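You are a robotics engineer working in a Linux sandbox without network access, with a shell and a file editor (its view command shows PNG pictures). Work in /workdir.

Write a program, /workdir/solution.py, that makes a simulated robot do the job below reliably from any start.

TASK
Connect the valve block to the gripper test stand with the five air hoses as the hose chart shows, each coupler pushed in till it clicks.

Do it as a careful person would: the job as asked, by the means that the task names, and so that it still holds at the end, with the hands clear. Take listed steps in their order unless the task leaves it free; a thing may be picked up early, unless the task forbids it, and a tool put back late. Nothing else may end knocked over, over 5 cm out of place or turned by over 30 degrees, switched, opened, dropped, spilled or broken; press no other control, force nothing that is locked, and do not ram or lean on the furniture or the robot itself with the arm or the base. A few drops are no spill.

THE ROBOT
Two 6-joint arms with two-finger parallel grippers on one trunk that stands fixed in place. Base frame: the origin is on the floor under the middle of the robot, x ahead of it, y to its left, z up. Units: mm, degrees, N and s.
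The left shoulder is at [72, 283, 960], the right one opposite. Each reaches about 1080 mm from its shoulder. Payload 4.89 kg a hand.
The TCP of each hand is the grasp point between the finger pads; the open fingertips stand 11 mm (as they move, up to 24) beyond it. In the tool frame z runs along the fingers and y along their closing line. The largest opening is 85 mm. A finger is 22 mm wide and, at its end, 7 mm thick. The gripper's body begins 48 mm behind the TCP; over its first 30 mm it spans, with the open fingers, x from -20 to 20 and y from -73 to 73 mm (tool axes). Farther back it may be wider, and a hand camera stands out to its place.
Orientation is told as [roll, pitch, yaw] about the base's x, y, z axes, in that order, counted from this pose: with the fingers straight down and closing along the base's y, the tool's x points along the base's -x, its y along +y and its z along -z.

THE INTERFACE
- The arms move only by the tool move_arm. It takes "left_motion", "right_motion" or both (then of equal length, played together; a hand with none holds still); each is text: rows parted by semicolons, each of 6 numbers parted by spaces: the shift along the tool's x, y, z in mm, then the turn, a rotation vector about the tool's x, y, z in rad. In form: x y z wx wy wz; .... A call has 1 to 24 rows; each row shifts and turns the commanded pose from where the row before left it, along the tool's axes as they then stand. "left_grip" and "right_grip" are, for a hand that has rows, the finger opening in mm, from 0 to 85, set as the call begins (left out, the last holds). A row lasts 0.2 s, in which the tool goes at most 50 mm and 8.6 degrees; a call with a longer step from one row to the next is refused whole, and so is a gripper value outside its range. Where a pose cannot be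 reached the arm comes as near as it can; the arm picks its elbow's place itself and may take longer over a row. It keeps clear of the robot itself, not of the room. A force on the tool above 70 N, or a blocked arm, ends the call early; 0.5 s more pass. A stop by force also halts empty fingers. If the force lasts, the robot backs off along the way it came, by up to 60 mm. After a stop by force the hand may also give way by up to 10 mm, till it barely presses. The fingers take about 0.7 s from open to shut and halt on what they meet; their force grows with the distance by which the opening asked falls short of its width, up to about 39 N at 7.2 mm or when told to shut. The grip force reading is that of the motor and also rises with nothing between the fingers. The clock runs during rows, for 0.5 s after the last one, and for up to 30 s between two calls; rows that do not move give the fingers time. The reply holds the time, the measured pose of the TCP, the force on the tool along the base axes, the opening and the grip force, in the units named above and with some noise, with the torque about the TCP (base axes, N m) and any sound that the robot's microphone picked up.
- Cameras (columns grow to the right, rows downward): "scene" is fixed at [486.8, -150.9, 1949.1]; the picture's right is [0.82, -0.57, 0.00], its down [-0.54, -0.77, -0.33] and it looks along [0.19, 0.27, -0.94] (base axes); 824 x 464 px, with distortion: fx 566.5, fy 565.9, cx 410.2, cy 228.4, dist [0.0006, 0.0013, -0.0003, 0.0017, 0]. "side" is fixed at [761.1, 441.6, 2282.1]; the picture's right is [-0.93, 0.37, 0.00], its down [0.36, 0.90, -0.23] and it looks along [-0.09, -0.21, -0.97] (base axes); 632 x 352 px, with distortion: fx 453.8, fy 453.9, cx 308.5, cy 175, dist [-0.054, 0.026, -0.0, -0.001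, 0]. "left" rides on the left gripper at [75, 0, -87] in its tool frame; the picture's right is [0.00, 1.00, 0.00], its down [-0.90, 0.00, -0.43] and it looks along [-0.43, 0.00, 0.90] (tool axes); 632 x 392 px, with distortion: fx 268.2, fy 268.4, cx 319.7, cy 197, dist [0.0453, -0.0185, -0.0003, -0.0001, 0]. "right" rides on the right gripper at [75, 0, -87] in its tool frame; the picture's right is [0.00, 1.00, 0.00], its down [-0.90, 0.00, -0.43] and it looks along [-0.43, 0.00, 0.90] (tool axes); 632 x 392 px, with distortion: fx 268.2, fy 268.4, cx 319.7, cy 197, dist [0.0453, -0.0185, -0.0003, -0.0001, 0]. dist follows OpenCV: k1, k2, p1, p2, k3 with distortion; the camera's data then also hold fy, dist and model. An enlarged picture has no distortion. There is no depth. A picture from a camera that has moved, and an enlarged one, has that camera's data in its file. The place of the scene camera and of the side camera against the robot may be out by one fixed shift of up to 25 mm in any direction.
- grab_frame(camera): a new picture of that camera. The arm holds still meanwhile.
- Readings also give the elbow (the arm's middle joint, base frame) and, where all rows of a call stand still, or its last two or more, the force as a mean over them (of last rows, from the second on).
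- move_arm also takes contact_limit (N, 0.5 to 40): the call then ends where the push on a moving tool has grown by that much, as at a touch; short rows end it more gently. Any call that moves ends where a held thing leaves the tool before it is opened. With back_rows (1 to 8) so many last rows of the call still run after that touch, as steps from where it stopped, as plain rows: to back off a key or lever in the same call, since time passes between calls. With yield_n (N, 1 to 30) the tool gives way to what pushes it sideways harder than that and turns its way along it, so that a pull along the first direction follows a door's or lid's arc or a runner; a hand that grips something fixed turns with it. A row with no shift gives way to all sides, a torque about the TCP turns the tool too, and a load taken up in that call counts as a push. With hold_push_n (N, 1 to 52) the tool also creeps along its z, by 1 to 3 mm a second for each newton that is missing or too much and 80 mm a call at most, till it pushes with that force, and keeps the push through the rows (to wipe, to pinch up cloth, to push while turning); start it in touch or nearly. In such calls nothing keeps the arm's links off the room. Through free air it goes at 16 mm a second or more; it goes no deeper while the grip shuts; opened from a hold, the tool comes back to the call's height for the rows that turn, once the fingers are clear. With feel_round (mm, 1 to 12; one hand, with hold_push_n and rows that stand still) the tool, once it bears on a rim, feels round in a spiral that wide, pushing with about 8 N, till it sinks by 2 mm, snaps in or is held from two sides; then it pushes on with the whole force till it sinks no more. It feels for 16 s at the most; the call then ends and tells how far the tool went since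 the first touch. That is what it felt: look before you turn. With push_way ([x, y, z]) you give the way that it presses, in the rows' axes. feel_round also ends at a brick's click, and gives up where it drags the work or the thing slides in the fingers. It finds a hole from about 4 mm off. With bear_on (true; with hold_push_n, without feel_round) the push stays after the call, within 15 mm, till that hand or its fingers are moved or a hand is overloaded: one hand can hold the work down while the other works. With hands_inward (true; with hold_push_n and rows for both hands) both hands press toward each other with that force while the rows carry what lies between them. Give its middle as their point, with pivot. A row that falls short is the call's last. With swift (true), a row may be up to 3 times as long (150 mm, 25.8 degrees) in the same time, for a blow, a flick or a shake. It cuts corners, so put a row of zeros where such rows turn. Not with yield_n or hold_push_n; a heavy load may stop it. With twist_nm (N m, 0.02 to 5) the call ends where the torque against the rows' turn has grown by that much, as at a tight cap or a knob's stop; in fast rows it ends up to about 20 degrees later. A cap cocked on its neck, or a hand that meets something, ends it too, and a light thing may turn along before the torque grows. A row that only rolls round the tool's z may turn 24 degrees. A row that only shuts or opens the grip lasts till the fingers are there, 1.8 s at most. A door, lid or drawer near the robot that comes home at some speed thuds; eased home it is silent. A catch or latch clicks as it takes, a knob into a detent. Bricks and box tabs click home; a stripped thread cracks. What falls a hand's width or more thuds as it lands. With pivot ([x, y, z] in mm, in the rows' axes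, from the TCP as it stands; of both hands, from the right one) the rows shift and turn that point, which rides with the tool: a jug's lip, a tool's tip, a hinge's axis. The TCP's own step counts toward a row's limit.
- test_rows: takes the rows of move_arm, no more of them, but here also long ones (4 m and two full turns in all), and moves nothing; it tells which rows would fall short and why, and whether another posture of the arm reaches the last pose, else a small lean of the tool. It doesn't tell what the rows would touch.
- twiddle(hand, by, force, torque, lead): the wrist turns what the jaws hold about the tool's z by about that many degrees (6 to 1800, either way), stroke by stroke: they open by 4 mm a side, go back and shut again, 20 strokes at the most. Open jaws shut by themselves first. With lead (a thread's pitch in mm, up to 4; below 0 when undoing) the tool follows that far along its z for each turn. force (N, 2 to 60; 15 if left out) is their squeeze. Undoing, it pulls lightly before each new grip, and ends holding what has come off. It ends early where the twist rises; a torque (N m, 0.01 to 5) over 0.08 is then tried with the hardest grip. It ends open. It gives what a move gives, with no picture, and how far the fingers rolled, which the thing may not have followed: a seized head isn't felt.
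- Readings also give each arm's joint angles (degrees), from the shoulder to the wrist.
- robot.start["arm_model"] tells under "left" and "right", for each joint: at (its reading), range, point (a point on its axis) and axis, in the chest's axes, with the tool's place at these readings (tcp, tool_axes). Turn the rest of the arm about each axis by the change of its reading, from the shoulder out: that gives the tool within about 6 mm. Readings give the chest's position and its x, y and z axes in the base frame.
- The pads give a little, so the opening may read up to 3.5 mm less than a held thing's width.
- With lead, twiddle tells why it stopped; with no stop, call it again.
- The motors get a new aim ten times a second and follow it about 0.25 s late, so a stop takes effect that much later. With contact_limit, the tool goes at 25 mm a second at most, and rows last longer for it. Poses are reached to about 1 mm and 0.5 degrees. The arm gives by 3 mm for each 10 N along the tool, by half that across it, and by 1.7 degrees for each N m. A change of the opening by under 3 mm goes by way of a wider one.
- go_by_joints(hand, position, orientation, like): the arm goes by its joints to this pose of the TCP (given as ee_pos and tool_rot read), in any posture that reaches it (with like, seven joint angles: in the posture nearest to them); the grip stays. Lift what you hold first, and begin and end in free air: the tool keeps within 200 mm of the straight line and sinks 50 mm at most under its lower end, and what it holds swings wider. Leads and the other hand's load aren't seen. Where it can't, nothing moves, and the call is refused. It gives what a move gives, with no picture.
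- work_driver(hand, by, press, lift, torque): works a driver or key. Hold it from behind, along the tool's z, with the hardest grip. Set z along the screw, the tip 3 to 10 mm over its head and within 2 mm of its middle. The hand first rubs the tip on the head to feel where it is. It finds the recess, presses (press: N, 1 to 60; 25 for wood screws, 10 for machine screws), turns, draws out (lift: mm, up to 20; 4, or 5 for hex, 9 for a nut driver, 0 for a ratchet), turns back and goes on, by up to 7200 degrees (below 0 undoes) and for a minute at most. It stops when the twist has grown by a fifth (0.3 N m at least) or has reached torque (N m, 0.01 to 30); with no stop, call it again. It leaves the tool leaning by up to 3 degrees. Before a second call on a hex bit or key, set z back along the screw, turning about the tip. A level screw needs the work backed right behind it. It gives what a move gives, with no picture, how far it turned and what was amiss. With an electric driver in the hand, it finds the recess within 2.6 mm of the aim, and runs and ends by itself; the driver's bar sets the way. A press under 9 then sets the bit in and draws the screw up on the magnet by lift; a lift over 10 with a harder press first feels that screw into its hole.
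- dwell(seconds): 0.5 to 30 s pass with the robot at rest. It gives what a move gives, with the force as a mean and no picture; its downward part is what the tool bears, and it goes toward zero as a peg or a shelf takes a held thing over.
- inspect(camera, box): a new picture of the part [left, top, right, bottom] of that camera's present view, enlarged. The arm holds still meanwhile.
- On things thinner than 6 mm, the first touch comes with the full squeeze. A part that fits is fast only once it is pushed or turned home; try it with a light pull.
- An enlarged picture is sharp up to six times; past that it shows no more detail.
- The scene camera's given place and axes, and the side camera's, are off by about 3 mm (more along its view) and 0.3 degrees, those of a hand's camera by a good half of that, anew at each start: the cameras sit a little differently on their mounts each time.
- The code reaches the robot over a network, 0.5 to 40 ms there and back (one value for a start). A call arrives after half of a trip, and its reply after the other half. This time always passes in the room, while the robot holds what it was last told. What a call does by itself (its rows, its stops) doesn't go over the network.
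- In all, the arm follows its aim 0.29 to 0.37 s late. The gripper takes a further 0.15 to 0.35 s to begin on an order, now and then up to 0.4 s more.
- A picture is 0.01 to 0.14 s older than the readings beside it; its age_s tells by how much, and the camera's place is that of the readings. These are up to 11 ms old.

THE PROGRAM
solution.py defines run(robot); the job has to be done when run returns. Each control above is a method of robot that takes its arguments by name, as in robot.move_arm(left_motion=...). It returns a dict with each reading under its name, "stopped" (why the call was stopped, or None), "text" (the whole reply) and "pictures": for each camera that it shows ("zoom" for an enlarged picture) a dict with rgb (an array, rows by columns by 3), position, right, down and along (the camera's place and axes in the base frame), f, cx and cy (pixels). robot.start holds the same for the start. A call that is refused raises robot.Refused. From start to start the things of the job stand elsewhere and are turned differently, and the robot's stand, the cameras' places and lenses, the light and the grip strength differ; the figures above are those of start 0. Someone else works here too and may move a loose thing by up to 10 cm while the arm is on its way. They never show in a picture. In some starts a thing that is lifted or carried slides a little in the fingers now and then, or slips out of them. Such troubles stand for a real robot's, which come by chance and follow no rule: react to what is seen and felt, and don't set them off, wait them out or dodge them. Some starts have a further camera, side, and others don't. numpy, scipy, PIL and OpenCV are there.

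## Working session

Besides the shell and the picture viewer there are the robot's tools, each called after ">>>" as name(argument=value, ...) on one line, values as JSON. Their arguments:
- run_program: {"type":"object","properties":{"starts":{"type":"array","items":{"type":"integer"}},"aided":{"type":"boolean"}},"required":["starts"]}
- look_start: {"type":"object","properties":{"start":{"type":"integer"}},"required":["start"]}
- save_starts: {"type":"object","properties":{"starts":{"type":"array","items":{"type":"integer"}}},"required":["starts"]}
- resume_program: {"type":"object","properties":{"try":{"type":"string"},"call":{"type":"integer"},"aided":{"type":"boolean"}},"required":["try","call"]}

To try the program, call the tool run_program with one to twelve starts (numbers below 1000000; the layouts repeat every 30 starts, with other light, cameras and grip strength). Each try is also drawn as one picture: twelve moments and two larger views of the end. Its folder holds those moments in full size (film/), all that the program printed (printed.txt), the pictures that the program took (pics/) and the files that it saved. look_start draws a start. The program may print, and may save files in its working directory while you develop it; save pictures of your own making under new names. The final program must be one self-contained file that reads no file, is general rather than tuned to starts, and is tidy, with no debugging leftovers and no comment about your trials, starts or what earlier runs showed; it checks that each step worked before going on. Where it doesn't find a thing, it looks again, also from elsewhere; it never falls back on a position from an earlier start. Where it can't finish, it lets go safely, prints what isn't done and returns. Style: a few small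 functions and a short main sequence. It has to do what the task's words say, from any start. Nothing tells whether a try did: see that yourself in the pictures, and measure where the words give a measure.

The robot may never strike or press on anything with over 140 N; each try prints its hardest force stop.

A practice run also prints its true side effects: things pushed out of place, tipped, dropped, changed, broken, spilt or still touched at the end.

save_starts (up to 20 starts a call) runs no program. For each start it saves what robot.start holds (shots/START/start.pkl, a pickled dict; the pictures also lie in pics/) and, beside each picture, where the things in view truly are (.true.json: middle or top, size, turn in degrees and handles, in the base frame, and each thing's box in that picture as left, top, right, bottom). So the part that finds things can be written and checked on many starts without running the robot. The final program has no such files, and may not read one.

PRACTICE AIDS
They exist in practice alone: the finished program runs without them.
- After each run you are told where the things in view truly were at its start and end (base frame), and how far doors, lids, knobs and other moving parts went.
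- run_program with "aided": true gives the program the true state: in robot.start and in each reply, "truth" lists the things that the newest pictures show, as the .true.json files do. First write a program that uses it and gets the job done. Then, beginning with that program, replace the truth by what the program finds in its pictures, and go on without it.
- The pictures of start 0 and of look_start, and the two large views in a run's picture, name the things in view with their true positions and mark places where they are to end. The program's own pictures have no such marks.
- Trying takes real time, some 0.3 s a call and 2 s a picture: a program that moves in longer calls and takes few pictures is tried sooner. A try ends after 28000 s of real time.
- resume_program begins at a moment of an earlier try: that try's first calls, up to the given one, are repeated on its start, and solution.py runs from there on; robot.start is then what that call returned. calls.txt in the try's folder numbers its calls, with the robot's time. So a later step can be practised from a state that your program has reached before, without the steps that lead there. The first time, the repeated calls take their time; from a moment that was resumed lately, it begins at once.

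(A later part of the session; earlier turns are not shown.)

```bash
cd /workdir && ls -la . src dev && cat mk.sh build.sh && wc -l src/*.py && cat src/10_head.py src/15_arm.py
```

```text
.:
total 104
drwxr-xr-x  9 agent agent  4096 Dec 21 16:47 .
drwxr-xr-x 22 root  root   4096 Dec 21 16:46 ..
-rwxr-xr-x  1 agent agent    63 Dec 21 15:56 build.sh
drwxr-xr-x  3 agent agent  4096 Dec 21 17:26 dev
-rwxr-xr-x  1 agent agent   153 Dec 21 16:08 mk.sh
drwxr-xr-x  2 agent agent  4096 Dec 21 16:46 pics
drwxr-xr-x 45 agent agent  4096 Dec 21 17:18 runs
drwxr-xr-x 42 agent agent  4096 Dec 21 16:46 shots
-rw-r--r--  1 agent agent 60997 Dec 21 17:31 solution.py
drwxr-xr-x  2 agent agent  4096 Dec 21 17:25 src
drwxr-xr-x  3 agent agent  4096 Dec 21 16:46 start0
drwxr-xr-x  2 agent agent  4096 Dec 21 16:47 v

dev:
total 160
drwxr-xr-x 3 agent agent  4096 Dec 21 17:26 .
drwxr-xr-x 9 agent agent  4096 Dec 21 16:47 ..
-rw-r--r-- 1 agent agent  2561 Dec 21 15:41 base0.py
-rw-r--r-- 1 agent agent  1428 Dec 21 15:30 geo.py
-rw-r--r-- 1 agent agent  1122 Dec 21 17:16 lay.py
-rw-r--r-- 1 agent agent  1774 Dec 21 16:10 log.py
-rw-r--r-- 1 agent agent  1079 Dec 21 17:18 m_cal.py
-rw-r--r-- 1 agent agent  1077 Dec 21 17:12 m_small.py
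-rw-r--r-- 1 agent agent  1049 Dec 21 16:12 m_survey.py
-rw-r--r-- 1 agent agent   685 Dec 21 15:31 mont.py
-rw-r--r-- 1 agent agent   374 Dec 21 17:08 ov.py
-rw-r--r-- 1 agent agent  1118 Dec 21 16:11 pk.py
-rw-r--r-- 1 agent agent 59223 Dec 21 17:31 sol.py
drwxr-xr-x 2 agent agent  4096 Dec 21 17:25 src_v1
-rw-r--r-- 1 agent agent  1270 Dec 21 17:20 t_cal.py
-rw-r--r-- 1 agent agent   793 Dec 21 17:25 t_chart.py
-rw-r--r-- 1 agent agent   672 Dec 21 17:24 t_chart0.py
-rw-r--r-- 1 agent agent  1307 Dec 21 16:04 t_col.py
-rw-r--r-- 1 agent agent   799 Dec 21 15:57 t_dbg.py
-rw-r--r-- 1 agent agent  2187 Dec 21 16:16 t_map.py
-rw-r--r-- 1 agent agent   710 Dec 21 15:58 t_ortho.py
-rw-r--r-- 1 agent agent  1195 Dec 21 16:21 t_plan.py
-rw-r--r-- 1 agent agent   440 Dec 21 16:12 t_rig.py
-rw-r--r-- 1 agent agent   966 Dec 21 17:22 t_room.py
-rw-r--r-- 1 agent agent   405 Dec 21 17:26 t_x.py
-rw-r--r-- 1 agent agent   509 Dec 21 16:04 truth.py

src:
total 88
drwxr-xr-x 2 agent agent  4096 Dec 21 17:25 .
drwxr-xr-x 9 agent agent  4096 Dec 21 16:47 ..
-rw-r--r-- 1 agent agent  6454 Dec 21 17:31 10_head.py
-rw-r--r-- 1 agent agent  6908 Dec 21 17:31 15_arm.py
-rw-r--r-- 1 agent agent  4392 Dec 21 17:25 20_rig.py
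-rw-r--r-- 1 agent agent  9391 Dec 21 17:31 30_table.py
-rw-r--r-- 1 agent agent  4425 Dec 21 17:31 35_chart.py
-rw-r--r-- 1 agent agent 14393 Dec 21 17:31 50_plan.py
-rw-r--r-- 1 agent agent 12980 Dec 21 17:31 60_work.py
-rw-r--r-- 1 agent agent   280 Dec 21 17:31 80_main.py
#!/bin/bash
# development build: sources + logging + a main
cd /workdir; cat src/[0-8]*.py > dev/sol.py; cat src/[0-8]*.py dev/log.py "$@" > solution.py
#!/bin/bash
cd /workdir; cat src/[0-9]*.py > ${1:-solution.py}
  167 src/10_head.py
  124 src/15_arm.py
   92 src/20_rig.py
  165 src/30_table.py
   86 src/35_chart.py
  291 src/50_plan.py
  274 src/60_work.py
    9 src/80_main.py
 1208 total
"""Connects the valve block to the gripper test stand with five air hoses.

Lengths are in mm, angles in degrees, places in the robot's base frame.  All
looking is done with the hand cameras.
"""
import collections
import contextlib
import copy
import itertools
from dataclasses import dataclass, replace

import cv2
import numpy as np
from PIL import Image, ImageDraw, ImageFont
from scipy import ndimage, optimize
from scipy.spatial.transform import Rotation

AHEAD, LEFT, UP = np.eye(3)
# The hoses' colours, as shares of the brightness of a white surface next to them.
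SHADES = {"red": (0.82, 0.3, 0.29), "yellow": (1.0, 0.86, 0.33), "green": (0.33, 0.65, 0.43),
          "blue": (0.31, 0.47, 0.77), "black": (0.29, 0.29, 0.29)}
COLOURS = tuple(SHADES)
VALVE, STAND = 0, 1
LABELS = {VALVE: ("1", "2", "3", "4", "5"), STAND: ("OPEN", "SHUT", "LIFT", "VAC", "BLOW")}

PORT_PITCH, PORT_HEIGHT = 40.0, 50.0
# A coupler along its axis, counted from the middle of its hexagonal body.
PIN_TIP, COLLAR_FRONT, BODY_HALF, RELIEF_END = 26.0, 16.0, 12.0, -20.0
AXIS_HEIGHT, HOSE_RADIUS, HOSE_LENGTH = 6.0, 2.0, 440.0


class Trouble(Exception):
    """A step did not work out."""


def unit(v):
    return v / np.linalg.norm(v, axis=-1, keepdims=True)


def heading(yaw):
    angle = np.radians(yaw)
    return np.stack([np.cos(angle), np.sin(angle), 0 * angle], -1)


def bearing(v):
    return np.degrees(np.arctan2(v[..., 1], v[..., 0]))


def wrap(angle):
    return (angle + 180.0) % 360.0 - 180.0


def frame(yaw=0.0, pitch=0.0, roll=0.0):
    """Axes of a thing that heads along yaw, is rolled about that way and has its nose up by pitch."""
    angles = np.stack(np.broadcast_arrays(yaw, roll, np.negative(pitch)), -1)
    return Rotation.from_euler("ZXY", angles, degrees=True).as_matrix()


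def tool(yaw=0.0, pitch=0.0, roll=0.0):
    """Tool axes: fingers down, their tips swung by pitch toward the heading."""
    return frame(yaw, pitch, roll) * [-1.0, 1.0, -1.0]


def pose_at(place, offset=(0, 0, 0), yaw=0.0, pitch=0.0, roll=0.0):
    """The pose (x, y, z, yaw, pitch, roll) that brings the tool's point offset to place."""
    return np.r_[place - tool(yaw, pitch, roll) @ offset, yaw, pitch, roll]


def shifted(pose, by):
    return pose + np.r_[by, 0, 0, 0]


def track(poses, pace=45.0, turn=8.0):
    """The way through poses in even steps of at most pace and turn."""
    steps = [poses[0]]
    for a, b in zip(poses, poses[1:]):
        count = max(np.linalg.norm((b - a)[:3]) / pace, np.abs(b - a)[3:].sum() / turn)
        steps.extend(np.linspace(a, b, int(count) + 2)[1:])
    return np.array(steps)


@dataclass
class Box:
    """An upright box: bounds low and high in a frame at origin that is turned by yaw."""
    origin: np.ndarray
    yaw: float
    low: tuple
    high: tuple

    def corners(self):
        return self.origin + np.array(list(itertools.product(*zip(self.low, self.high)))) @ frame(self.yaw).T

    def distance(self, points):
        local = (points - self.origin) @ frame(self.yaw)
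        out = np.maximum(np.array(self.low) - local, local - np.array(self.high))
        return np.linalg.norm(np.maximum(out, 0), axis=-1) + np.minimum(out.max(-1), 0)


class View:
    """A white-balanced picture with the geometry of its camera."""

    def __init__(self, picture):
        rgb = picture["rgb"].astype(np.float32)
        grey = rgb.mean(2)
        bright = rgb[(grey >= np.median(grey)) & (rgb.max(2) < 254)]
        cast = np.median(bright / (bright.mean(1, keepdims=True) + 1), axis=0) if len(bright) else np.ones(3)
        self.rgb = (rgb / cast).astype(np.float32)
        self.position = np.array(picture["position"], float)
        self.axes = np.array([picture["right"], picture["down"], picture["along"]], float)
        self.focal = np.array([picture["f"], picture.get("fy", picture["f"])])
        self.centre = np.array([picture["cx"], picture["cy"]])
        self.dist = np.array(picture.get("dist", np.zeros(5)), float)
        self.hidden = np.zeros(grey.shape, np.uint8)

    def remounted(self, error):
        """This view with the camera shifted and turned by error, both in its own axes."""
        view = copy.copy(self)
        view.position = self.position + error[:3] @ self.axes
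        view.axes = Rotation.from_rotvec(error[3:], degrees=True).as_matrix() @ self.axes
        return view

    def project(self, points):
        local = (np.asarray(points, float) - self.position) @ self.axes.T
        x, y = (local[..., i] / np.maximum(local[..., 2], 1.0) for i in (0, 1))
        k1, k2, p1, p2, k3 = self.dist
        r2 = np.minimum(x * x + y * y, 3.0)
        gain = 1 + r2 * (k1 + r2 * (k2 + r2 * k3))
        u = x * gain + 2 * p1 * x * y + p2 * (r2 + 2 * x * x)
        v = y * gain + 2 * p2 * x * y + p1 * (r2 + 2 * y * y)
        return np.stack([u, v], -1) * self.focal + self.centre

    def rays(self, pixels):
        flat = (np.asarray(pixels, float).reshape(-1, 1, 2) - self.centre) / self.focal
        flat = cv2.undistortPoints(flat, np.eye(3), self.dist).reshape(-1, 2)
        return unit(np.c_[flat, np.ones(len(flat))] @ self.axes)

    def hide(self, corners, margin=2):
        """Marks the pixels that a convex thing covers."""
        hull = cv2.convexHull(np.clip(self.project(corners), -5000, 5000).round().astype(np.int32))
        cv2.fillConvexPoly(self.hidden, hull, 1)
        cv2.polylines(self.hidden, [hull], True, 1, 2 * margin)

    def sample(self, points, image=None, outside=0):
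        """The picture's (or image's) values at a two-dimensional array of places."""
        uv = self.project(points).astype(np.float32)
        return cv2.remap(self.rgb if image is None else image, uv[..., 0], uv[..., 1],
                         cv2.INTER_LINEAR, borderValue=outside)

    def sees(self, points):
        return self.sample(points, 255 * self.hidden, 255) == 0


def grid(origin, row_way, rows, column_way, columns):
    """Places origin + row * row_way + column * column_way."""
    return origin + np.multiply.outer(rows, row_way)[:, None] + np.multiply.outer(columns, column_way)[None]


def peaks(score, size, floor):
    """Row and column of the local maxima above floor, the highest first."""
    found = np.argwhere((score == ndimage.maximum_filter(score, size)) & (score > floor))
    return found[np.argsort(-score[tuple(found.T)])]


def brassiness(rgb):
    return np.minimum(0.85 * rgb[..., 0], rgb[..., 1]) - rgb[..., 2]


# ---------------------------------------------------------------- the arms

FINGERTIP, PAD_HALF = 24.0, 11.0
CAMERA, CAMERA_WAY = np.array([75.0, 0, -87]), np.array([-0.43, 0, 0.9])
WRIST_BACK, WRIST_LINK, WRIST_SIDE, UPPER_ARM, FOREARM = 242.0, 100.0, 134.0, 425.0, 392.0
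# Balls (x, y, z, radius) in tool axes that cover the nearly shut gripper, its camera and the flange.
HAND = np.array([(x, side * y, z, r) for side in (-1, 1) for y, z, r, half in
                 [(16, 20, 4, 7), (20, 12, 7, 4), (20, 0, 7, 4), (22, -14, 10, 8), (34, -30, 12, 8),
                  (45, -46, 12, 8), (54, -62, 12, 8), (40, -80, 16, 6)] for x in (-half, half)]
                + [(0, 0, z, 42) for z in (-115, -150, -195, -WRIST_BACK)] + [(75, 0, -92, 28), (-40, 0, -115, 25)])


class Arm:
    """One arm: its moves, its readings and the room that it takes up."""

    def __init__(self, robot, name):
        self.robot, self.name, self.side = robot, name, 1 if name == "left" else -1
        self.base = np.add(robot.start["chest position"], robot.start["arm_model"][name]["point"][0])
        self.home = np.r_[self.base + (340, -90 * self.side, 310), 0, 0, 0]
        self.pose, self.mount, self.heard = self.home, np.zeros(6), set()
        self.read(robot.start)
        self.aim = self.pose

    def read(self, reply):
        turn = Rotation.from_euler("xyz", reply[f"{self.name}_tool_rot"], degrees=True)
        yaw, roll, dip = turn.as_euler("ZXY", degrees=True)
        self.pose = np.r_[reply[f"{self.name}_ee_pos"], self.pose[3] + wrap(yaw - self.pose[3]), -dip, roll]
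        self.width = reply[f"{self.name}_gripper_width"]
        self.heard |= {sound for sound in ("snap", "pop") if sound in reply["text"].partition("heard:")[2]}

    def place_of(self, offset):
        return self.pose[:3] + np.asarray(offset) @ tool(*self.pose[3:]).T

    def play(self, rows, grip=None, **options):
        """One call; tells whether it was cut short."""
        if grip is not None:
            options[f"{self.name}_grip"] = grip
        options[f"{self.name}_motion"] = ";".join(" ".join(f"{v:.5f}" for v in row) for row in rows)
        reply = self.robot.move_arm(**options)
        self.read(reply)
        cut_short = bool(reply["stopped"]) or "now the measured one" in reply["text"]
        if cut_short:
            self.aim = self.pose
        return cut_short

    def move(self, *poses, pace=45.0, rest=1, **options):
        """Moves through poses; tells whether it was stopped on the way.

        The next move starts from the measured place but from the turn that was asked for,
        because correcting the wrist's small errors only makes new ones.
        """
        steps = track([self.aim, *poses], pace)
        axes = tool(*steps[:, 3:].T)
        shifts = np.einsum("nij,ni->nj", axes[:-1], np.diff(steps[:, :3], axis=0))
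        turns = Rotation.from_matrix(axes[:-1].transpose(0, 2, 1) @ axes[1:]).as_rotvec()
        rows = np.r_[np.c_[shifts, turns], np.zeros((rest, 6))]
        if any(self.play(part, **options) for part in np.array_split(rows, (len(rows) + 23) // 24)):
            return True
        turned_as_asked = np.abs(self.pose - steps[-1])[3:].max() < 1
        self.aim = np.r_[self.pose[:3], (steps[-1] if turned_as_asked else self.pose)[3:]]
        return False

    def go(self, *poses, **options):
        """A move through free air that has to arrive."""
        if self.move(*poses, **options) or np.linalg.norm((self.pose - poses[-1])[:3]) > 25:
            raise Trouble(f"the {self.name} hand did not arrive")

    def bring(self, offset, place, tolerance):
        """Shifts the hand through free air till its point offset is at place."""
        for _ in range(4):
            miss = place - self.place_of(offset)
            if np.abs(miss).max() > tolerance:
                self.go(shifted(self.aim, miss), pace=20)

    def grip(self, opening):
        self.play(np.zeros((1, 6)), grip=opening)

    def look(self, box=None):
        """A picture from this hand, or an enlarged part of it, with the fingers marked as hidden."""
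        if box is None:
            view = View(self.robot.grab_frame(camera=self.name)["pictures"][self.name])
        else:
            view = View(self.robot.inspect(camera=self.name, box=[int(v) for v in box])["pictures"]["zoom"])
        view = view.remounted(self.mount)
        gap, tip = self.width / 2 - 2, np.interp(self.width, (0, 40, 85), (25, 23, 12))
        pad, links = [(12, gap + 12, tip), (12, gap + 20, tip - 38)], [(18, gap + 28, tip - 36), (22, 76, -52)]
        for side, part in itertools.product((-1, 1), (pad, links)):
            view.hide(self.place_of([(x, side * y, z) for half, outer, z in part
                                     for x in (-half, half) for y in (gap, outer)]))
        return view

    def clearance(self, poses, boxes):
        """For each pose the least gap between the arm and the boxes; negative out of reach."""
        axes = tool(*poses[:, 3:].T)
        wrist = poses[:, :3] - WRIST_BACK * axes[..., 2]
        out = wrist - self.base
        swing = bearing(out) + self.side * np.degrees(np.arcsin(WRIST_SIDE / np.hypot(*out[:, :2].T).clip(140)))
        outward = self.side * heading(swing + 90)
        inner = wrist - WRIST_LINK * self.side * unit(np.cross(axes[..., 2], outward))
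        outer = inner + WRIST_SIDE * outward
        span = np.linalg.norm(outer - self.base, axis=1, keepdims=True)
        line = (outer - self.base) / span
        along = (span ** 2 + UPPER_ARM ** 2 - FOREARM ** 2) / (2 * span)
        rise = np.sqrt(np.maximum(UPPER_ARM ** 2 - along ** 2, 0))
        elbow = self.base + along * line + rise * self.side * np.cross(line, outward)
        links = [(inner + wrist) / 2, inner, (inner + outer) / 2, outer + 22 * outward,
                 *np.linspace(outer, elbow, 8)]
        balls = np.concatenate([poses[:, None, :3] + HAND[:, :3] @ axes.transpose(0, 2, 1), np.stack(links, 1)], 1)
        radii = np.r_[HAND[:, 3], [44] * len(links)]
        gap = np.min([(box.distance(balls) - radii).min(1) for box in boxes], axis=0)
        within = (span[:, 0] < UPPER_ARM + FOREARM - 12) & (np.abs(poses[:, 3] - swing) < 170)
        return np.where(within, gap, -100.0)

    def can_follow(self, poses, boxes, gap=1.0):
        return self.clearance(track(poses, pace=15), boxes).min() > gap

    def route(self, start, goal, boxes):
        """The poses of a free way through the air, straight or drawn back on the way; None if there is none."""
        back = [np.r_[self.home[0] + 50, pose[1], self.home[2] - 60, pose[3:]] for pose in (start, goal)]
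        ways = [[goal], [back[0], goal], [back[1], goal], [*back, goal], [self.home, goal]]
        gap = min(15.0, self.clearance(np.array([start, goal]), boxes).min() - 2)
        return next((way for way in ways if self.can_follow([start, *way], boxes, max(gap, -10))), None)
```

```bash
cd /workdir && cat src/20_rig.py src/30_table.py
```

```text
# ---------------------------------------------------------------- the two blocks

MOUNT_PLAY = np.array([10.0, 10.0, 13.0, 0.8, 0.8, 0.8])


@dataclass
class Block:
    """A row of five ports: the middle one's place, and the heading into the ports."""
    middle: np.ndarray
    yaw: float

    @property
    def left(self):
        return heading(self.yaw + 90)

    def port(self, index):
        """Ports count from 0 at the left."""
        return self.middle + np.multiply.outer((2 - np.asarray(index)) * PORT_PITCH, self.left)

    def boxes(self):
        """The body, what is mounted on top of it, and its feet."""
        return [Box(self.middle, self.yaw, (0, -104, -PORT_HEIGHT), (78, 104, 34)),
                Box(self.middle, self.yaw, (6, -95, 34), (75, 95, 64)),
                Box(self.middle, self.yaw, (18, -130, -PORT_HEIGHT), (52, 130, 8 - PORT_HEIGHT))]


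def fit_block(block, sightings):
    """The block whose ports best match sightings: (view, port index, pixel)."""
    def misses(q):
        trial = Block(q[:3], q[3])
        return np.concatenate([view.project(trial.port(i)) - pixel for view, i, pixel in sightings])

    fit = optimize.least_squares(misses, [*block.middle, block.yaw], loss="soft_l1", f_scale=0.5)
    return Block(fit.x[:3], fit.x[3])


def fit_mount(blocks, sightings):
    """A hand camera's mounting error and the blocks, fitted together to each block's sightings."""
    def unpack(q):
        return q[:6], [Block(part[:3], part[3]) for part in q[6:].reshape(-1, 4)]

    def misses(q):
        error, trial = unpack(q)
        return np.concatenate([error / MOUNT_PLAY] + [view.remounted(error).project(block.port(i)) - pixel
                                                      for block, seen in zip(trial, sightings)
                                                      for view, i, pixel in seen])

    start = np.r_[np.zeros(6), np.ravel([[*block.middle, block.yaw] for block in blocks])]
    return unpack(optimize.least_squares(misses, start, loss="soft_l1", f_scale=0.5).x)


def find_rows(view, size):
    """Level rows of five evenly spaced brass spots of about that size in pixels."""
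    brass = np.maximum(brassiness(view.rgb), 0) / np.median(view.rgb)
    blob = cv2.GaussianBlur(brass, (0, 0), size / 2) - cv2.GaussianBlur(brass, (0, 0), size)
    spots = peaks(blob, 2 * size - 1, 0.008)[:60, ::-1].astype(float)
    rays = view.rays(spots)
    below = -rays[:, 2] > 0.1
    spots, level = spots[below], rays[below] / -rays[below, 2:]
    for a, b in itertools.permutations(level, 2):
        yaw, drop = bearing(a - b) - 90, 4 * PORT_PITCH / np.linalg.norm(a - b)
        if abs(yaw) < 25 and 80 < drop < 400:
            block = Block(view.position + drop * (a + b) / 2, yaw)
            gaps = np.linalg.norm(view.project(block.port(range(5)))[:, None] - spots, axis=2)
            if gaps.min(1).max() < size / 2:
                yield fit_block(block, [(view, i, spots[j]) for i, j in enumerate(gaps.argmin(1))])


def find_blocks(view):
    """The valve block and the stand: two rows of brass rings side by side, or None."""
    rows = [row for size in (6, 9, 13) for row in find_rows(view, size) if len(sight_rings(view, row)) > 3]
    pairs = [(a, b) for a, b in itertools.permutations(rows, 2)
             if abs(a.middle[2] - b.middle[2]) < 15 and 200 < a.middle[1] - b.middle[1] < 400]
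    return min(pairs, key=lambda pair: abs(pair[0].middle[2] - pair[1].middle[2]), default=None)


def sight_rings(view, block, step=0.25, reach=8.0):
    """Sightings of the block's free ports, each found by matching a ring on the face."""
    span = np.arange(-12, 12.01, step)
    ring = cv2.GaussianBlur((abs(np.hypot(*np.meshgrid(span, span)) - 5.9) < 2.8).astype(np.float32), (0, 0), 2)
    wide, sightings = np.arange(-12 - reach, 12.01 + reach, step), []
    for i in range(5):
        places = grid(block.port(i), UP, wide, block.left, wide)
        match = cv2.matchTemplate(brassiness(view.sample(places)), ring, cv2.TM_CCOEFF_NORMED)
        top = np.maximum(match - match.max() + 0.03, 0)
        up, left = np.array(ndimage.center_of_mass(top)) * step - reach
        place = block.port(i) + up * UP + left * block.left
        if match.max() > 0.6 and view.sees(grid(place, UP, span[::8], block.left, span[::8])).all():
            sightings.append((view, i, view.project(place)))
    return sightings


# ---------------------------------------------------------------- the table and what lies on it

LAMP_BOX, LAMP_HANDLE, WALL_GAP, HEADROOM = (200.0, 268.0), (60.0, 315.0), 90.0, 560.0


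@dataclass
class Bench:
    """The table's height, the limits of its free top, and the fixed things round it."""
    height: float
    front: float
    back: float
    right: float
    left: float
    boxes: list

    def margin(self, places):
        """How far places lie inside the limits."""
        x, y = places[..., 0], places[..., 1]
        return np.minimum(np.minimum(x - self.front, self.back - x), np.minimum(y - self.right, self.left - y))


def first_drop(profile, least=0.18):
    """The index at which a profile of log brightness first drops sharply, else its length."""
    drop = profile[:-8] - profile[8:]
    found = np.flatnonzero((drop > least) & (drop == ndimage.maximum_filter(drop, 7)))
    return found[0] + 4 if len(found) else len(profile)


def find_bench(view, valve, stand):
    """Follows the bright table top outward from the blocks, to its edges and to the lamp box."""
    foot = (valve.middle + stand.middle) / 2 - PORT_HEIGHT * UP
    places = grid(foot, -AHEAD, np.arange(450.0), LEFT, np.arange(-600.0, 601))
    plain = cv2.morphologyEx(view.sample(places)[..., 2], cv2.MORPH_CLOSE, np.ones((19, 19)))
    light = np.log(cv2.GaussianBlur(plain, (0, 0), 1.5) + 5)
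    across = np.median(light[20:220], axis=0)
    left, right = first_drop(across[850:]) + 250, first_drop(across[350::-1]) + 250
    depth = first_drop(np.median(light[200:, 450:750], axis=1)) + 200
    boxes = [Box(foot, 0, (-depth, -right - LAMP_BOX[0], 0), (150, -right, LAMP_BOX[1])),
             Box(foot, 0, (-depth, -right - LAMP_BOX[0], 0), (150, -right - LAMP_HANDLE[0], LAMP_HANDLE[1])),
             Box(foot, 0, (-1000, left + WALL_GAP, 0), (1000, 2000, 2000)),
             Box(foot, 0, (135, -2000, 0), (1000, 2000, 2000)),
             Box(foot, 0, (-70, -2000, HEADROOM), (1000, -115, 2000))]
    return Bench(foot[2], foot[0] - depth, foot[0] + 120, foot[1] - right, foot[1] + left, boxes)


def relative_shades(rgb, seen):
    """The colours as shares of those of the bare table round about; white where nothing is seen."""
    dimmest = cv2.GaussianBlur(rgb.min(2), (0, 0), 1) * seen
    bare = seen & (dimmest > 0.85 * cv2.morphologyEx(dimmest, cv2.MORPH_CLOSE, np.ones((35, 35))))
    weight = bare.astype(np.float32)
    table = cv2.GaussianBlur(rgb * weight[..., None], (0, 0), 9) + 1e-4 * np.median(rgb[seen], axis=0)
    shades = rgb * (cv2.GaussianBlur(weight, (0, 0), 9) + 1e-4)[..., None] / table
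    return np.where(seen[..., None], np.minimum(shades, 1.15), 1).astype(np.float32)


def name_colours(shades):
    """For each shade the index of the hose colour that it is most like."""
    def tint(rgb):
        return rgb - rgb.mean(-1, keepdims=True)

    match = tint(shades) @ unit(tint(np.array(list(SHADES.values()))[:-1])).T
    return np.where(match.max(-1) > 0.02 + 0.11 * shades.mean(-1), match.argmax(-1), COLOURS.index("black"))


class Map:
    """What lies at a height over the table, between the corners low and high, from above at a pixel a mm."""

    def __init__(self, views, bench, low, high, height=AXIS_HEIGHT):
        self.origin = np.array([low[0], low[1], bench.height + height])
        self.places = grid(self.origin, AHEAD, np.arange(high[0] - low[0]), LEFT, np.arange(high[1] - low[1]))
        self.shades = np.ones(self.places.shape, np.float32)
        self.seen = np.zeros(self.places.shape[:2], bool)
        for view in views:
            seen = view.sees(self.places) & (bench.margin(self.places) > 6)
            if seen.any():
                fresh = seen & ~self.seen
                self.shades[fresh] = relative_shades(view.sample(self.places), seen)[fresh]
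                self.seen |= seen
        smooth = cv2.GaussianBlur(self.shades, (0, 0), 0.7)
        names = name_colours(smooth)
        palest = np.where(names == COLOURS.index("black"), 0.72, 0.82)
        cover = np.clip((palest - smooth.min(2)) / 0.25, 0, 1).astype(np.float32)
        self.layers = {colour: cover * (names == i) for i, colour in enumerate(COLOURS)}

    def at(self, image, places):
        """The image's values at a two-dimensional array of places."""
        index = (places - self.origin).astype(np.float32)
        return cv2.remap(image, index[..., 1], index[..., 0], cv2.INTER_LINEAR, borderMode=cv2.BORDER_REPLICATE)

    def patch(self, image, place, yaw, along, across):
        """The image round place, its rows running along the heading yaw."""
        return self.at(image, grid(place, heading(yaw), along, heading(yaw + 90), across))

    def fit_coupler(self, colour, place, yaws, reach, front=32):
        """The likeness, middle and heading of the coupler that, up to front, best matches within reach of place."""
        along, across = np.arange(-32.0 - reach, front + 1 + reach), np.arange(-11.0 - reach, 12 + reach)
        model, fits = coupler_picture(colour)[:33 + front], []
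        for yaw in yaws:
            match = cv2.matchTemplate(self.patch(self.shades, place, yaw, along, across), model, cv2.TM_CCOEFF_NORMED)
            ahead, aside = np.array(np.unravel_index(match.argmax(), match.shape)) - reach
            fits.append((match.max(), place + ahead * heading(yaw) + aside * heading(yaw + 90), yaw))
        return max(fits, key=lambda fit: fit[0])

    def couplers(self, colour):
        """Middle and heading of the couplers of a colour, the surest first."""
        bulk, fits = cv2.GaussianBlur(self.layers[colour], (0, 0), 4), []
        for row, column in peaks(bulk, 15, 0.55)[:8]:
            _, place, yaw = self.fit_coupler(colour, self.places[row, column], range(-180, 180, 10), 9)
            fits.append(self.fit_coupler(colour, place, yaw + np.arange(-8, 9), 2))
        found, solid = [], self.layers[colour] * (1 - self.shades.min(2))
        for likeness, place, yaw in sorted(fits, key=lambda fit: -fit[0]):
            body = self.patch(solid, place, yaw, np.arange(-9.0, 10), np.arange(-4.0, 5))
            if likeness > 0.6 and body.mean() > 0.45 and all(np.linalg.norm(place - p) > 12 for p, _ in found):
                found.append((place, wrap(yaw)))
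        return found

    def fit_hose(self, colour, place, yaw, reach=10):
        """How well a straight piece of hose fits near place, and its middle and heading."""
        fits, dark = [], self.layers[colour] * (1 - self.shades.min(2))
        for turn in range(-24, 25, 3):
            strip = self.patch(dark, place, yaw + turn, np.arange(-14.0, 15), np.arange(-reach - 1.0, reach + 2))
            profile = np.convolve(strip.mean(0), np.ones(3) / 3, "valid")
            fits.append((profile.max(), place + (profile.argmax() - reach) * heading(yaw + turn + 90), yaw + turn))
        return max(fits, key=lambda fit: fit[0])

    def finger_room(self, colour, place, yaw, on_hose):
        """How far to both sides of a hose or a coupler's middle at place nothing else lies."""
        along, across = np.mgrid[-20:23, -30:31]
        body = (not on_hose) & (np.abs(along) <= COLLAR_FRONT + 2)
        own_shape = np.abs(across) <= np.where(body, 8, 3 if on_hose else 6)
        others = [self.patch(layer, place, yaw, along[:, 0], across[0]) * ((name != colour) | (np.abs(across) > 11))
                  for name, layer in self.layers.items()]
        gaps = (np.abs(across) + 1.5 * np.maximum(np.abs(along) - PAD_HALF - 3, 0))[(sum(others) > 0.7) & ~own_shape]
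        return np.sort(gaps)[7] if len(gaps) > 7 else 30.0

    def room(self, ignored=None):
        """For each pixel the distance to the nearest thing, but for those of an ignored colour."""
        things = sum(layer for colour, layer in self.layers.items() if colour != ignored) > 0.7
        things = cv2.morphologyEx(things.astype(np.uint8), cv2.MORPH_OPEN, np.ones((2, 2)))
        return ndimage.distance_transform_edt(self.seen & (things == 0)).astype(np.float32)

    def trace(self, colour, place, yaw, step=5.0):
        """Places along the hose that leaves place at the heading yaw, as far as it can be followed."""
        layer, points, lost = cv2.GaussianBlur(self.layers[colour], (0, 0), 1.2), [place], 0
        turns = np.arange(-30.0, 31, 3)
        while lost < 6 and len(points) * step < HOSE_LENGTH:
            rays = points[-1] + np.multiply.outer(np.arange(2.0, 16, 2), heading(yaw + turns))
            support = self.at(layer, rays).mean(0) - 1e-3 * np.abs(turns)
            lost = lost + 1 if support.max() < 0.1 else 0
            yaw += 0 if lost else turns[support.argmax()]
            points.append(points[-1] + step * heading(yaw))
        return np.array(points[:len(points) - lost])


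def coupler_picture(colour):
    """How a coupler looks from above, its pin toward the last row."""
    picture = np.ones((65, 23, 3), np.float32)
    along, across = np.mgrid[-32:33, -11:12]
    for first, last, half, shade in [(-32, RELIEF_END, HOSE_RADIUS, SHADES[colour]), (RELIEF_END, 0, 3.5, 0.2),
                                     (0, PIN_TIP - 1, 2.5, 0.55), (0, COLLAR_FRONT, 5, (0.7, 0.6, 0.38)),
                                     (-BODY_HALF, BODY_HALF, 6.5, SHADES[colour])]:
        picture[(along >= first) & (along <= last) & (np.abs(across) <= half)] = shade
    return cv2.GaussianBlur(picture, (0, 0), 1.2)
```

```bash
cd /workdir && cat src/35_chart.py src/50_plan.py
```

```text
# ---------------------------------------------------------------- reading the chart and the labels

CHART_BEHIND, CHART_LEAN = 105.0, 17.0


def glyphs(ink):
    """The lettering in a picture of ink, cut out and brought to a standard size and contrast."""
    marks = ink > 0.5 * np.percentile(ink, 98)
    left, top, width, height = cv2.boundingRect(marks.astype(np.uint8))
    small = cv2.resize(ink[top:top + height + 1, left:left + width + 1], (48, 16), interpolation=cv2.INTER_AREA)
    small = cv2.GaussianBlur(small, (0, 0), 0.8)
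    return unit((small - small.mean()).ravel() + 1e-6)


def lettered(text):
    page = Image.new("L", (320, 100))
    ImageDraw.Draw(page).text((10, 10), text, 255, ImageFont.load_default(64), stroke_width=2)
    return glyphs(np.asarray(page, np.float32))


def likeness_to(texts, patch):
    """How much the lettering in a patch of picture is like each of the texts."""
    grey = cv2.GaussianBlur(patch.mean(2), (0, 0), 0.8)
    return np.array([lettered(text) for text in texts]) @ glyphs(np.abs(grey - np.median(grey[[0, -1]])))


def best_order(likeness):
    """For each of five signs the index of the text that it bears, each text used once."""
    signs, texts = optimize.linear_sum_assignment(likeness, maximize=True)
    log('   signs', texts, '\n', np.array2string(np.asarray(likeness), precision=2))  #DBG
    if np.asarray(likeness)[signs, texts].mean() < 0.4:
        raise Trouble("the lettering cannot be read")
    return texts


def read_labels(views, block, texts):
    """For each port the index of the text above it."""
    rows, half = [], min(19.5, 9.0 * len(texts[0]))
    for port in block.port(range(5)):
        places = grid(port, UP, np.arange(32.0, 13.5, -0.3), block.left, np.arange(half, -half, -0.3))
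        best = sorted(views, key=lambda view: -view.sees(places).mean())[:2]
        rows.append(np.mean([likeness_to(texts, view.sample(places)) for view in best], axis=0))
    return best_order(rows)


def chart_plane(blocks):
    """Places a mm apart on a plane that leans back behind the blocks as a chart on an easel does."""
    foot = (blocks[VALVE].middle + blocks[STAND].middle) / 2 + CHART_BEHIND * AHEAD
    return grid(foot, frame(pitch=-CHART_LEAN)[:, 2], np.arange(330.0, 20, -1), LEFT, np.arange(300.0, -300, -1))


def find_bars(view, places):
    """Left, top, width and height of the chart's five colour bars in places, from the top down."""
    rgb = view.sample(places)
    paper = cv2.morphologyEx(rgb.min(2), cv2.MORPH_CLOSE, np.ones((27, 3)))
    ink = cv2.morphologyEx(np.uint8((rgb.min(2) < 0.7 * paper) & view.sees(places)), cv2.MORPH_CLOSE, np.ones((1, 7)))
    stats = cv2.connectedComponentsWithStats(ink, connectivity=4)[2][1:]
    bars = [(left, top, width, height) for left, top, width, height, area in stats
            if 100 < width < 200 and 10 < height < 26 and area > 0.6 * width * height]
    for bar in bars:
        stack = [other for other in bars if abs(other[0] - bar[0]) < 12 and abs(other[2] - bar[2]) < 20]
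        if len(stack) == 5:
            return sorted(stack, key=lambda other: other[1])
    raise Trouble("the hose chart was not found")


def read_chart(view, places):
    """For each hose colour the index of its valve's number and of its word on the stand."""
    numbers, words, shades = [], [], []
    for left, top, width, height in find_bars(view, places):
        middle, half = places[top + height // 2, left + width // 2], width / 2
        up, rows = unit(places[0, 0] - places[1, 0]), np.arange(12.5, -12.6, -0.3)
        number, word = (grid(middle, up, rows, -LEFT, np.arange(first, last, 0.3))
                        for first, last in ((-half - 50, -half - 8), (half + 6, half + 68)))
        if not (view.sees(number).all() and view.sees(word).all()):
            raise Trouble("the hose chart is partly hidden")
        numbers.append(likeness_to(LABELS[VALVE], view.sample(number)))
        words.append(likeness_to(LABELS[STAND], view.sample(word)))
        bar = view.sample(places[top + 4:top + height - 4, left + 8:left + 28])
        shades.append(np.median(bar, axis=(0, 1)) / np.percentile(view.sample(number), 70, axis=(0, 1)))
    colours = [COLOURS[i] for i in name_colours(np.array(shades))]
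    if len(set(colours)) < 5:
        raise Trouble("the chart's colours cannot be told apart")
    return dict(zip(colours, zip(best_order(numbers), best_order(words))))


# ---------------------------------------------------------------- planning

OPENING, HOSE_OPENING, GRIP_BEHIND = 22.0, 14.0, 2.0
HOVER, CARRY, SIGHTING = 120.0, 64.0, 55.0
PLUG_TILTS = [(6, 0), (14, 0), (6, 5), (6, -5), (14, 5), (14, -5)]
HOSE_TILTS = [(0, 0), (10, 0), (-10, 0), (20, 0), (-20, 0), (30, 0), (-30, 0)]
SHIFT_TILTS = HOSE_TILTS + [(pitch, roll) for pitch in (0, 14, -14) for roll in (9, -9)]


@dataclass
class End:
    """An end of a hose: the block that it is meant for, its coupler's pose, and places along the hose."""
    colour: str
    block: int
    middle: np.ndarray
    yaw: float
    hose: np.ndarray = None
    in_sight: bool = True

    @property
    def key(self):
        return self.colour, self.block

    @property
    def side(self):
        """The sign of y on the side of its partner that this end belongs on."""
        return 1 if self.block == VALVE else -1

    @property
    def tail(self):
        return self.middle + RELIEF_END * heading(self.yaw)

    def box(self):
        return Box(self.middle, self.yaw, (RELIEF_END, -7, -AXIS_HEIGHT), (COLLAR_FRONT, 7, AXIS_HEIGHT))


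@dataclass
class Grasp:
    """A grip on an end at place, which lies so far behind the coupler's middle and heads along yaw."""
    arm: Arm
    end: End
    place: np.ndarray
    yaw: float
    behind: float
    pitch: float
    roll: float
    flip: float = 0.0

    @property
    def on_hose(self):
        return self.behind > BODY_HALF

    @property
    def opening(self):
        return HOSE_OPENING if self.on_hose else OPENING

    def pose(self):
        """The hand's pose with its fingertips on the table."""
        axes, axis = tool(0, self.pitch, self.roll), HOSE_RADIUS if self.on_hose else AXIS_HEIGHT
        lowest = np.abs(axes[2]) @ (PAD_HALF, self.opening / 2 + 7, FINGERTIP)
        depth = (lowest - axis) / -axes[2, 2]
        return pose_at(self.place + (axis - AXIS_HEIGHT) * UP, (0, 0, depth), self.yaw + self.flip, self.pitch, self.roll)

    def at(self, middle, yaw):
        """The same grip with the coupler lying elsewhere."""
        return replace(self, place=middle - self.behind * heading(yaw), yaw=yaw)

    def tip(self, pose):
        """Where the pin's tip is in tool axes, if the fingers shut at pose."""
        tip = (self.place + (PIN_TIP + self.behind) * heading(self.yaw) - pose[:3]) @ tool(*pose[3:])
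        return tip * (1, 0, 1)

    def spare_room(self, table):
        middle = self.place if self.on_hose else self.place + self.behind * heading(self.yaw)
        return table.finger_room(self.end.colour, middle, self.yaw, self.on_hose) - self.opening / 2 - 7


@dataclass
class Move:
    """A grasp, and the same grip where the end is to be let go; with none, it goes into its port."""
    grasp: Grasp
    release: Grasp = None


def wound(yaw, block):
    """A coupler's heading, counted so that turning it back to zero puts no loop into its hose."""
    return wrap(yaw - 60) + 60 if block == VALVE else wrap(yaw + 60) - 60


def hose_curve(a, b):
    """A guess at the places along a hose between the ends a and b."""
    t, handles = np.linspace(0, 1, 45)[:, None], np.arange(20.0, 330, 15)[:, None, None]
    curves = ((1 - t) ** 3 * a.tail + 3 * t * (1 - t) ** 2 * (a.tail - handles * heading(a.yaw))
              + t ** 3 * b.tail + 3 * t ** 2 * (1 - t) * (b.tail - handles * heading(b.yaw)))
    lengths = np.linalg.norm(np.diff(curves, axis=1), axis=2).sum(1)
    return curves[np.abs(lengths - HOSE_LENGTH).argmin()]


def gap_to(curve, places):
    return np.linalg.norm(places[..., None, :2] - curve[:, :2], axis=-1).min(-1)


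def drag(moved, other):
    """How far a loose end is pulled along when the other end of its hose is put at moved."""
    away = moved.tail - other.tail
    return np.maximum(np.linalg.norm(away, axis=-1) + 0.75 * np.abs(wrap(moved.yaw - bearing(away))) - 400, 0)


class Planner:
    """Knows what is plugged in and what lies where, and chooses the next move."""

    def __init__(self, arms, blocks, bench, ports):
        self.arms, self.blocks, self.bench, self.ports = arms, blocks, bench, ports
        self.plugged, self.ends, self.table = set(), [], None
        self.shifts, self.misses, self.failed_grips = collections.Counter(), collections.Counter(), []

    def seat(self, colour, block):
        """That end as it sits in its port."""
        port, yaw = self.blocks[block].port(self.ports[colour, block]), self.blocks[block].yaw
        return End(colour, block, port - COLLAR_FRONT * heading(yaw), yaw)

    def partner(self, end):
        key = (end.colour, 1 - end.block)
        return next((other for other in self.ends if other.key == key), self.seat(*key))

    def fixtures(self):
        return [box for block in self.blocks for box in block.boxes()]

    def obstacles(self, arm, but=None):
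        idle = [Box(other.home[:3], 0, (-150, -100, -30), (60, 100, 400)) for other in self.arms if other is not arm]
        ends = [self.seat(*key) for key in self.plugged] + [end for end in self.ends if end is not but and end.in_sight]
        return self.bench.boxes + self.fixtures() + idle + [end.box() for end in ends]

    # What the arms can do

    def can_reach(self, grasp):
        pose = grasp.pose()
        poses = np.array([shifted(pose, height * UP) for height in (0, 30, 60, 90, HOVER)])
        return grasp.arm.clearance(poses, self.obstacles(grasp.arm, grasp.end)).min() > 2

    def grasps(self, end, tilts, flips=(0,), on_hose=False):
        """The grips on the coupler, or else on its hose, that the fingers and an arm have room for."""
        if on_hose:
            hose = end.hose
            sites = [(hose[i], end.yaw + wrap(bearing(hose[i - 2] - hose[i + 2]) - end.yaw), 5.0 * i - RELIEF_END)
                     for i in range(4, min(len(hose) - 3, 44), 2)]
        else:
            sites = [(end.middle - GRIP_BEHIND * heading(end.yaw), end.yaw, GRIP_BEHIND)] if end.in_sight else []
        for site in sites:
            plain = Grasp(self.arms[0], end, *site, 0, 0)
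            if (self.bench.margin(plain.place) > 15 and plain.spare_room(self.table) > 1.5
                    and all(np.linalg.norm(plain.place - place) > 15 for place in self.failed_grips)):
                for tilt, flip, arm in itertools.product(tilts, flips, self.arms):
                    grasp = Grasp(arm, end, *site, *tilt, flip)
                    if self.can_reach(grasp):
                        yield grasp

    def lift(self, grasp):
        """The poses that take a gripped coupler up and away from the blocks."""
        pose = shifted(grasp.pose(), CARRY * UP)
        clear = min(block.middle[0] for block in self.blocks) - SIGHTING - PIN_TIP
        return [grasp.pose(), pose, np.r_[min(pose[0], clear), pose[1:]]]

    def approach(self, grasp, tip):
        """The poses in front of the port, far and near, with the pin's tip at that place in the hand."""
        seat = self.seat(*grasp.end.key)
        inward = heading(seat.yaw)
        port = seat.middle + COLLAR_FRONT * inward
        places = (port - SIGHTING * inward + (CARRY + AXIS_HEIGHT - PORT_HEIGHT) * UP, port - 5 * inward)
        for roll in (0, 7, -7, 14, -14):
            poses = [pose_at(place, tip, seat.yaw, grasp.pitch, roll) for place in places]
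            if grasp.arm.can_follow([*poses, shifted(poses[-1], 12 * inward)], self.obstacles(grasp.arm, grasp.end), 0):
                return poses
        return None

    def delivery(self, move):
        """The poses from the grasp to the release: a coupler is carried, a hose drawn along just over the table."""
        down = move.release.pose()
        if move.grasp.on_hose:
            return [shifted(move.grasp.pose(), 8 * UP), shifted(down, 8 * UP), down]
        return [*self.lift(move.grasp), shifted(down, CARRY * UP), down]

    def can_deliver(self, move):
        way = [*self.delivery(move), shifted(move.release.pose(), HOVER * UP)]
        ends = self.ends
        self.ends = [] if move.grasp.on_hose else ends
        boxes = self.obstacles(move.grasp.arm, move.grasp.end)
        self.ends = ends
        return move.grasp.arm.can_follow(way, boxes)

    # The three kinds of move

    def plug_move(self, end):
        """A move that takes the end straight into its port, or None."""
        for grasp in self.grasps(end, PLUG_TILTS):
            poses = self.approach(grasp, grasp.tip(grasp.pose()))
            if poses and grasp.arm.can_follow([*self.lift(grasp), poses[0]], self.obstacles(grasp.arm, end)):
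                return Move(grasp)
        return None

    def covered_by(self, moved):
        """The other hoses' loose couplers that its hose would come to lie on, with the end at moved."""
        curve = hose_curve(moved, self.partner(moved))
        return [end for end in self.ends if end.colour != moved.colour and gap_to(curve, end.middle) < 32]

    def spots(self, end, avoid):
        """Free places to lay the end down at, clear of the curves in avoid if possible, the best first."""
        other, seat = self.partner(end), self.seat(*end.key)
        places = np.tile(self.table.places[::15, ::15].reshape(-1, 3), (2, 1))
        room = np.tile(self.table.room(end.colour)[::15, ::15].ravel(), 2)
        span, away = np.linalg.norm(places - other.middle, axis=1), wound(bearing(places - other.middle), end.block)
        share = np.maximum(np.minimum(span / 370, 1), np.repeat((0.0, 1.0), len(places) // 2))
        spot = replace(end, middle=places, yaw=share * np.clip(away, -110, 110))
        cost = (0.3 * np.linalg.norm(places - seat.middle, axis=1) + 0.15 * np.linalg.norm(places - end.middle, axis=1)
                + 6 * np.maximum(50 - room, 0) + 3 * drag(spot, other) + 0.3 * np.abs(spot.yaw)
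                + 8 * np.maximum(50 - gap_to(avoid, places), 0))
        free = ((room > 24) & (self.bench.margin(places) > 50) & (places[:, 0] < seat.middle[0] - 55)
                & (span > 60) & (np.linalg.norm(places - end.middle, axis=1) > 35))
        if other.key in self.plugged:
            free &= span < 350
        else:
            other_seat = self.seat(*other.key)
            cost += 3 * np.maximum(end.side * (other_seat.middle - places)[:, 1] + 40, 0) + 2 * drag(other_seat, spot)
            free &= end.side * (places - other.middle)[:, 1] > 25
        rated = []
        for i in np.flatnonzero(free)[np.argsort(cost[free])][:80]:
            moved = replace(end, middle=places[i], yaw=spot.yaw[i])
            overhang = max(-self.bench.margin(hose_curve(moved, other)).min(), 0)
            rated.append((cost[i] + 150 * len(self.covered_by(moved)) + 2 * overhang, moved))
        return [moved for _, moved in sorted(rated, key=lambda pair: pair[0])]

    def shift_move(self, end, keep_clear):
        """A move that lays the coupler down where no hose will cover it and from where it reaches its port, or None."""
        grasps = list(itertools.islice(self.grasps(end, SHIFT_TILTS, (0, 180, -180)), 6))
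        pending = {other.colour for other in self.ends} - {end.colour}
        arcs = [hose_curve(self.seat(colour, VALVE), self.seat(colour, STAND)) for colour in pending]
        for spot in self.spots(end, np.concatenate([keep_clear, *arcs])) if grasps else []:
            if any(self.can_reach(Grasp(arm, end, None, 0, GRIP_BEHIND, *PLUG_TILTS[0]).at(spot.middle, spot.yaw))
                   for arm in self.arms):
                moves = (Move(grasp, grasp.at(spot.middle, spot.yaw)) for grasp in grasps)
                move = next(filter(self.can_deliver, moves), None)
                if move:
                    return move
        return None

    def pull_move(self, end):
        """A move that draws a coupler which cannot be gripped back into the open by its hose, or None."""
        other, room, options = self.partner(end), self.table.room(end.colour), []
        for grasp in itertools.islice(self.grasps(end, HOSE_TILTS[:3], (0, 180, -180), on_hose=True), 24):
            for turn, length in itertools.product((0, 25, -25, 50, -50), range(45, 170, 20)):
                place = grasp.place - length * heading(grasp.yaw + turn)
                left_over = max(grasp.behind - length, 0)
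                landing = (end.hose[int((length + RELIEF_END) / 5)] if left_over else
                           place + grasp.behind * heading(grasp.yaw + turn))
                slack = HOSE_LENGTH - grasp.behind - np.linalg.norm(place - other.tail)
                if self.bench.margin(place) > 20 and (slack > 50 or other.key not in self.plugged):
                    free = min(self.table.at(room, landing[None, None])[0, 0], 34)
                    cost = 0.3 * grasp.behind + 0.2 * (length + abs(turn) + abs(grasp.pitch)) - 4 * free - min(slack, 0)
                    options.append((cost, Move(grasp, replace(grasp, place=place, yaw=grasp.yaw + turn))))
        return next(filter(self.can_deliver, (move for _, move in sorted(options, key=lambda pair: pair[0]))), None)

    # Choosing

    def make_way(self, end, keep_clear=np.zeros((1, 3))):
        return self.shift_move(end, keep_clear) or self.pull_move(end)

    def advance(self, end):
        """The next move toward plugging this end in, or None if its partner has to go first."""
        seat, other = self.seat(*end.key), self.partner(end)
        if other.key not in self.plugged:
            if end.side * (other.middle - seat.middle)[1] > 20:
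                return None
            if drag(seat, other) > 45 and self.shifts[end.key] < 2:
                return self.make_way(end)
        move = self.plug_move(end)
        if move is None:
            return self.make_way(end)
        curve = hose_curve(seat, other)
        clearing = (self.make_way(covered, curve) for covered in self.covered_by(seat) if self.shifts[covered.key] < 2)
        return next(filter(None, clearing), move)

    def effort(self, end):
        """Short, unhindered ways come first, and hoses that are half done."""
        seat, hemmed_in = self.seat(*end.key), next(self.grasps(end, SHIFT_TILTS, (0, 180, -180)), None) is None
        return (np.linalg.norm(end.middle - seat.middle) + 120 * len(self.covered_by(seat)) + 200 * hemmed_in
                + 60 * self.misses[end.key] - 100 * (self.partner(end).key in self.plugged))

    def choose(self):
        return next(filter(None, map(self.advance, sorted(self.ends, key=self.effort))), None)
```

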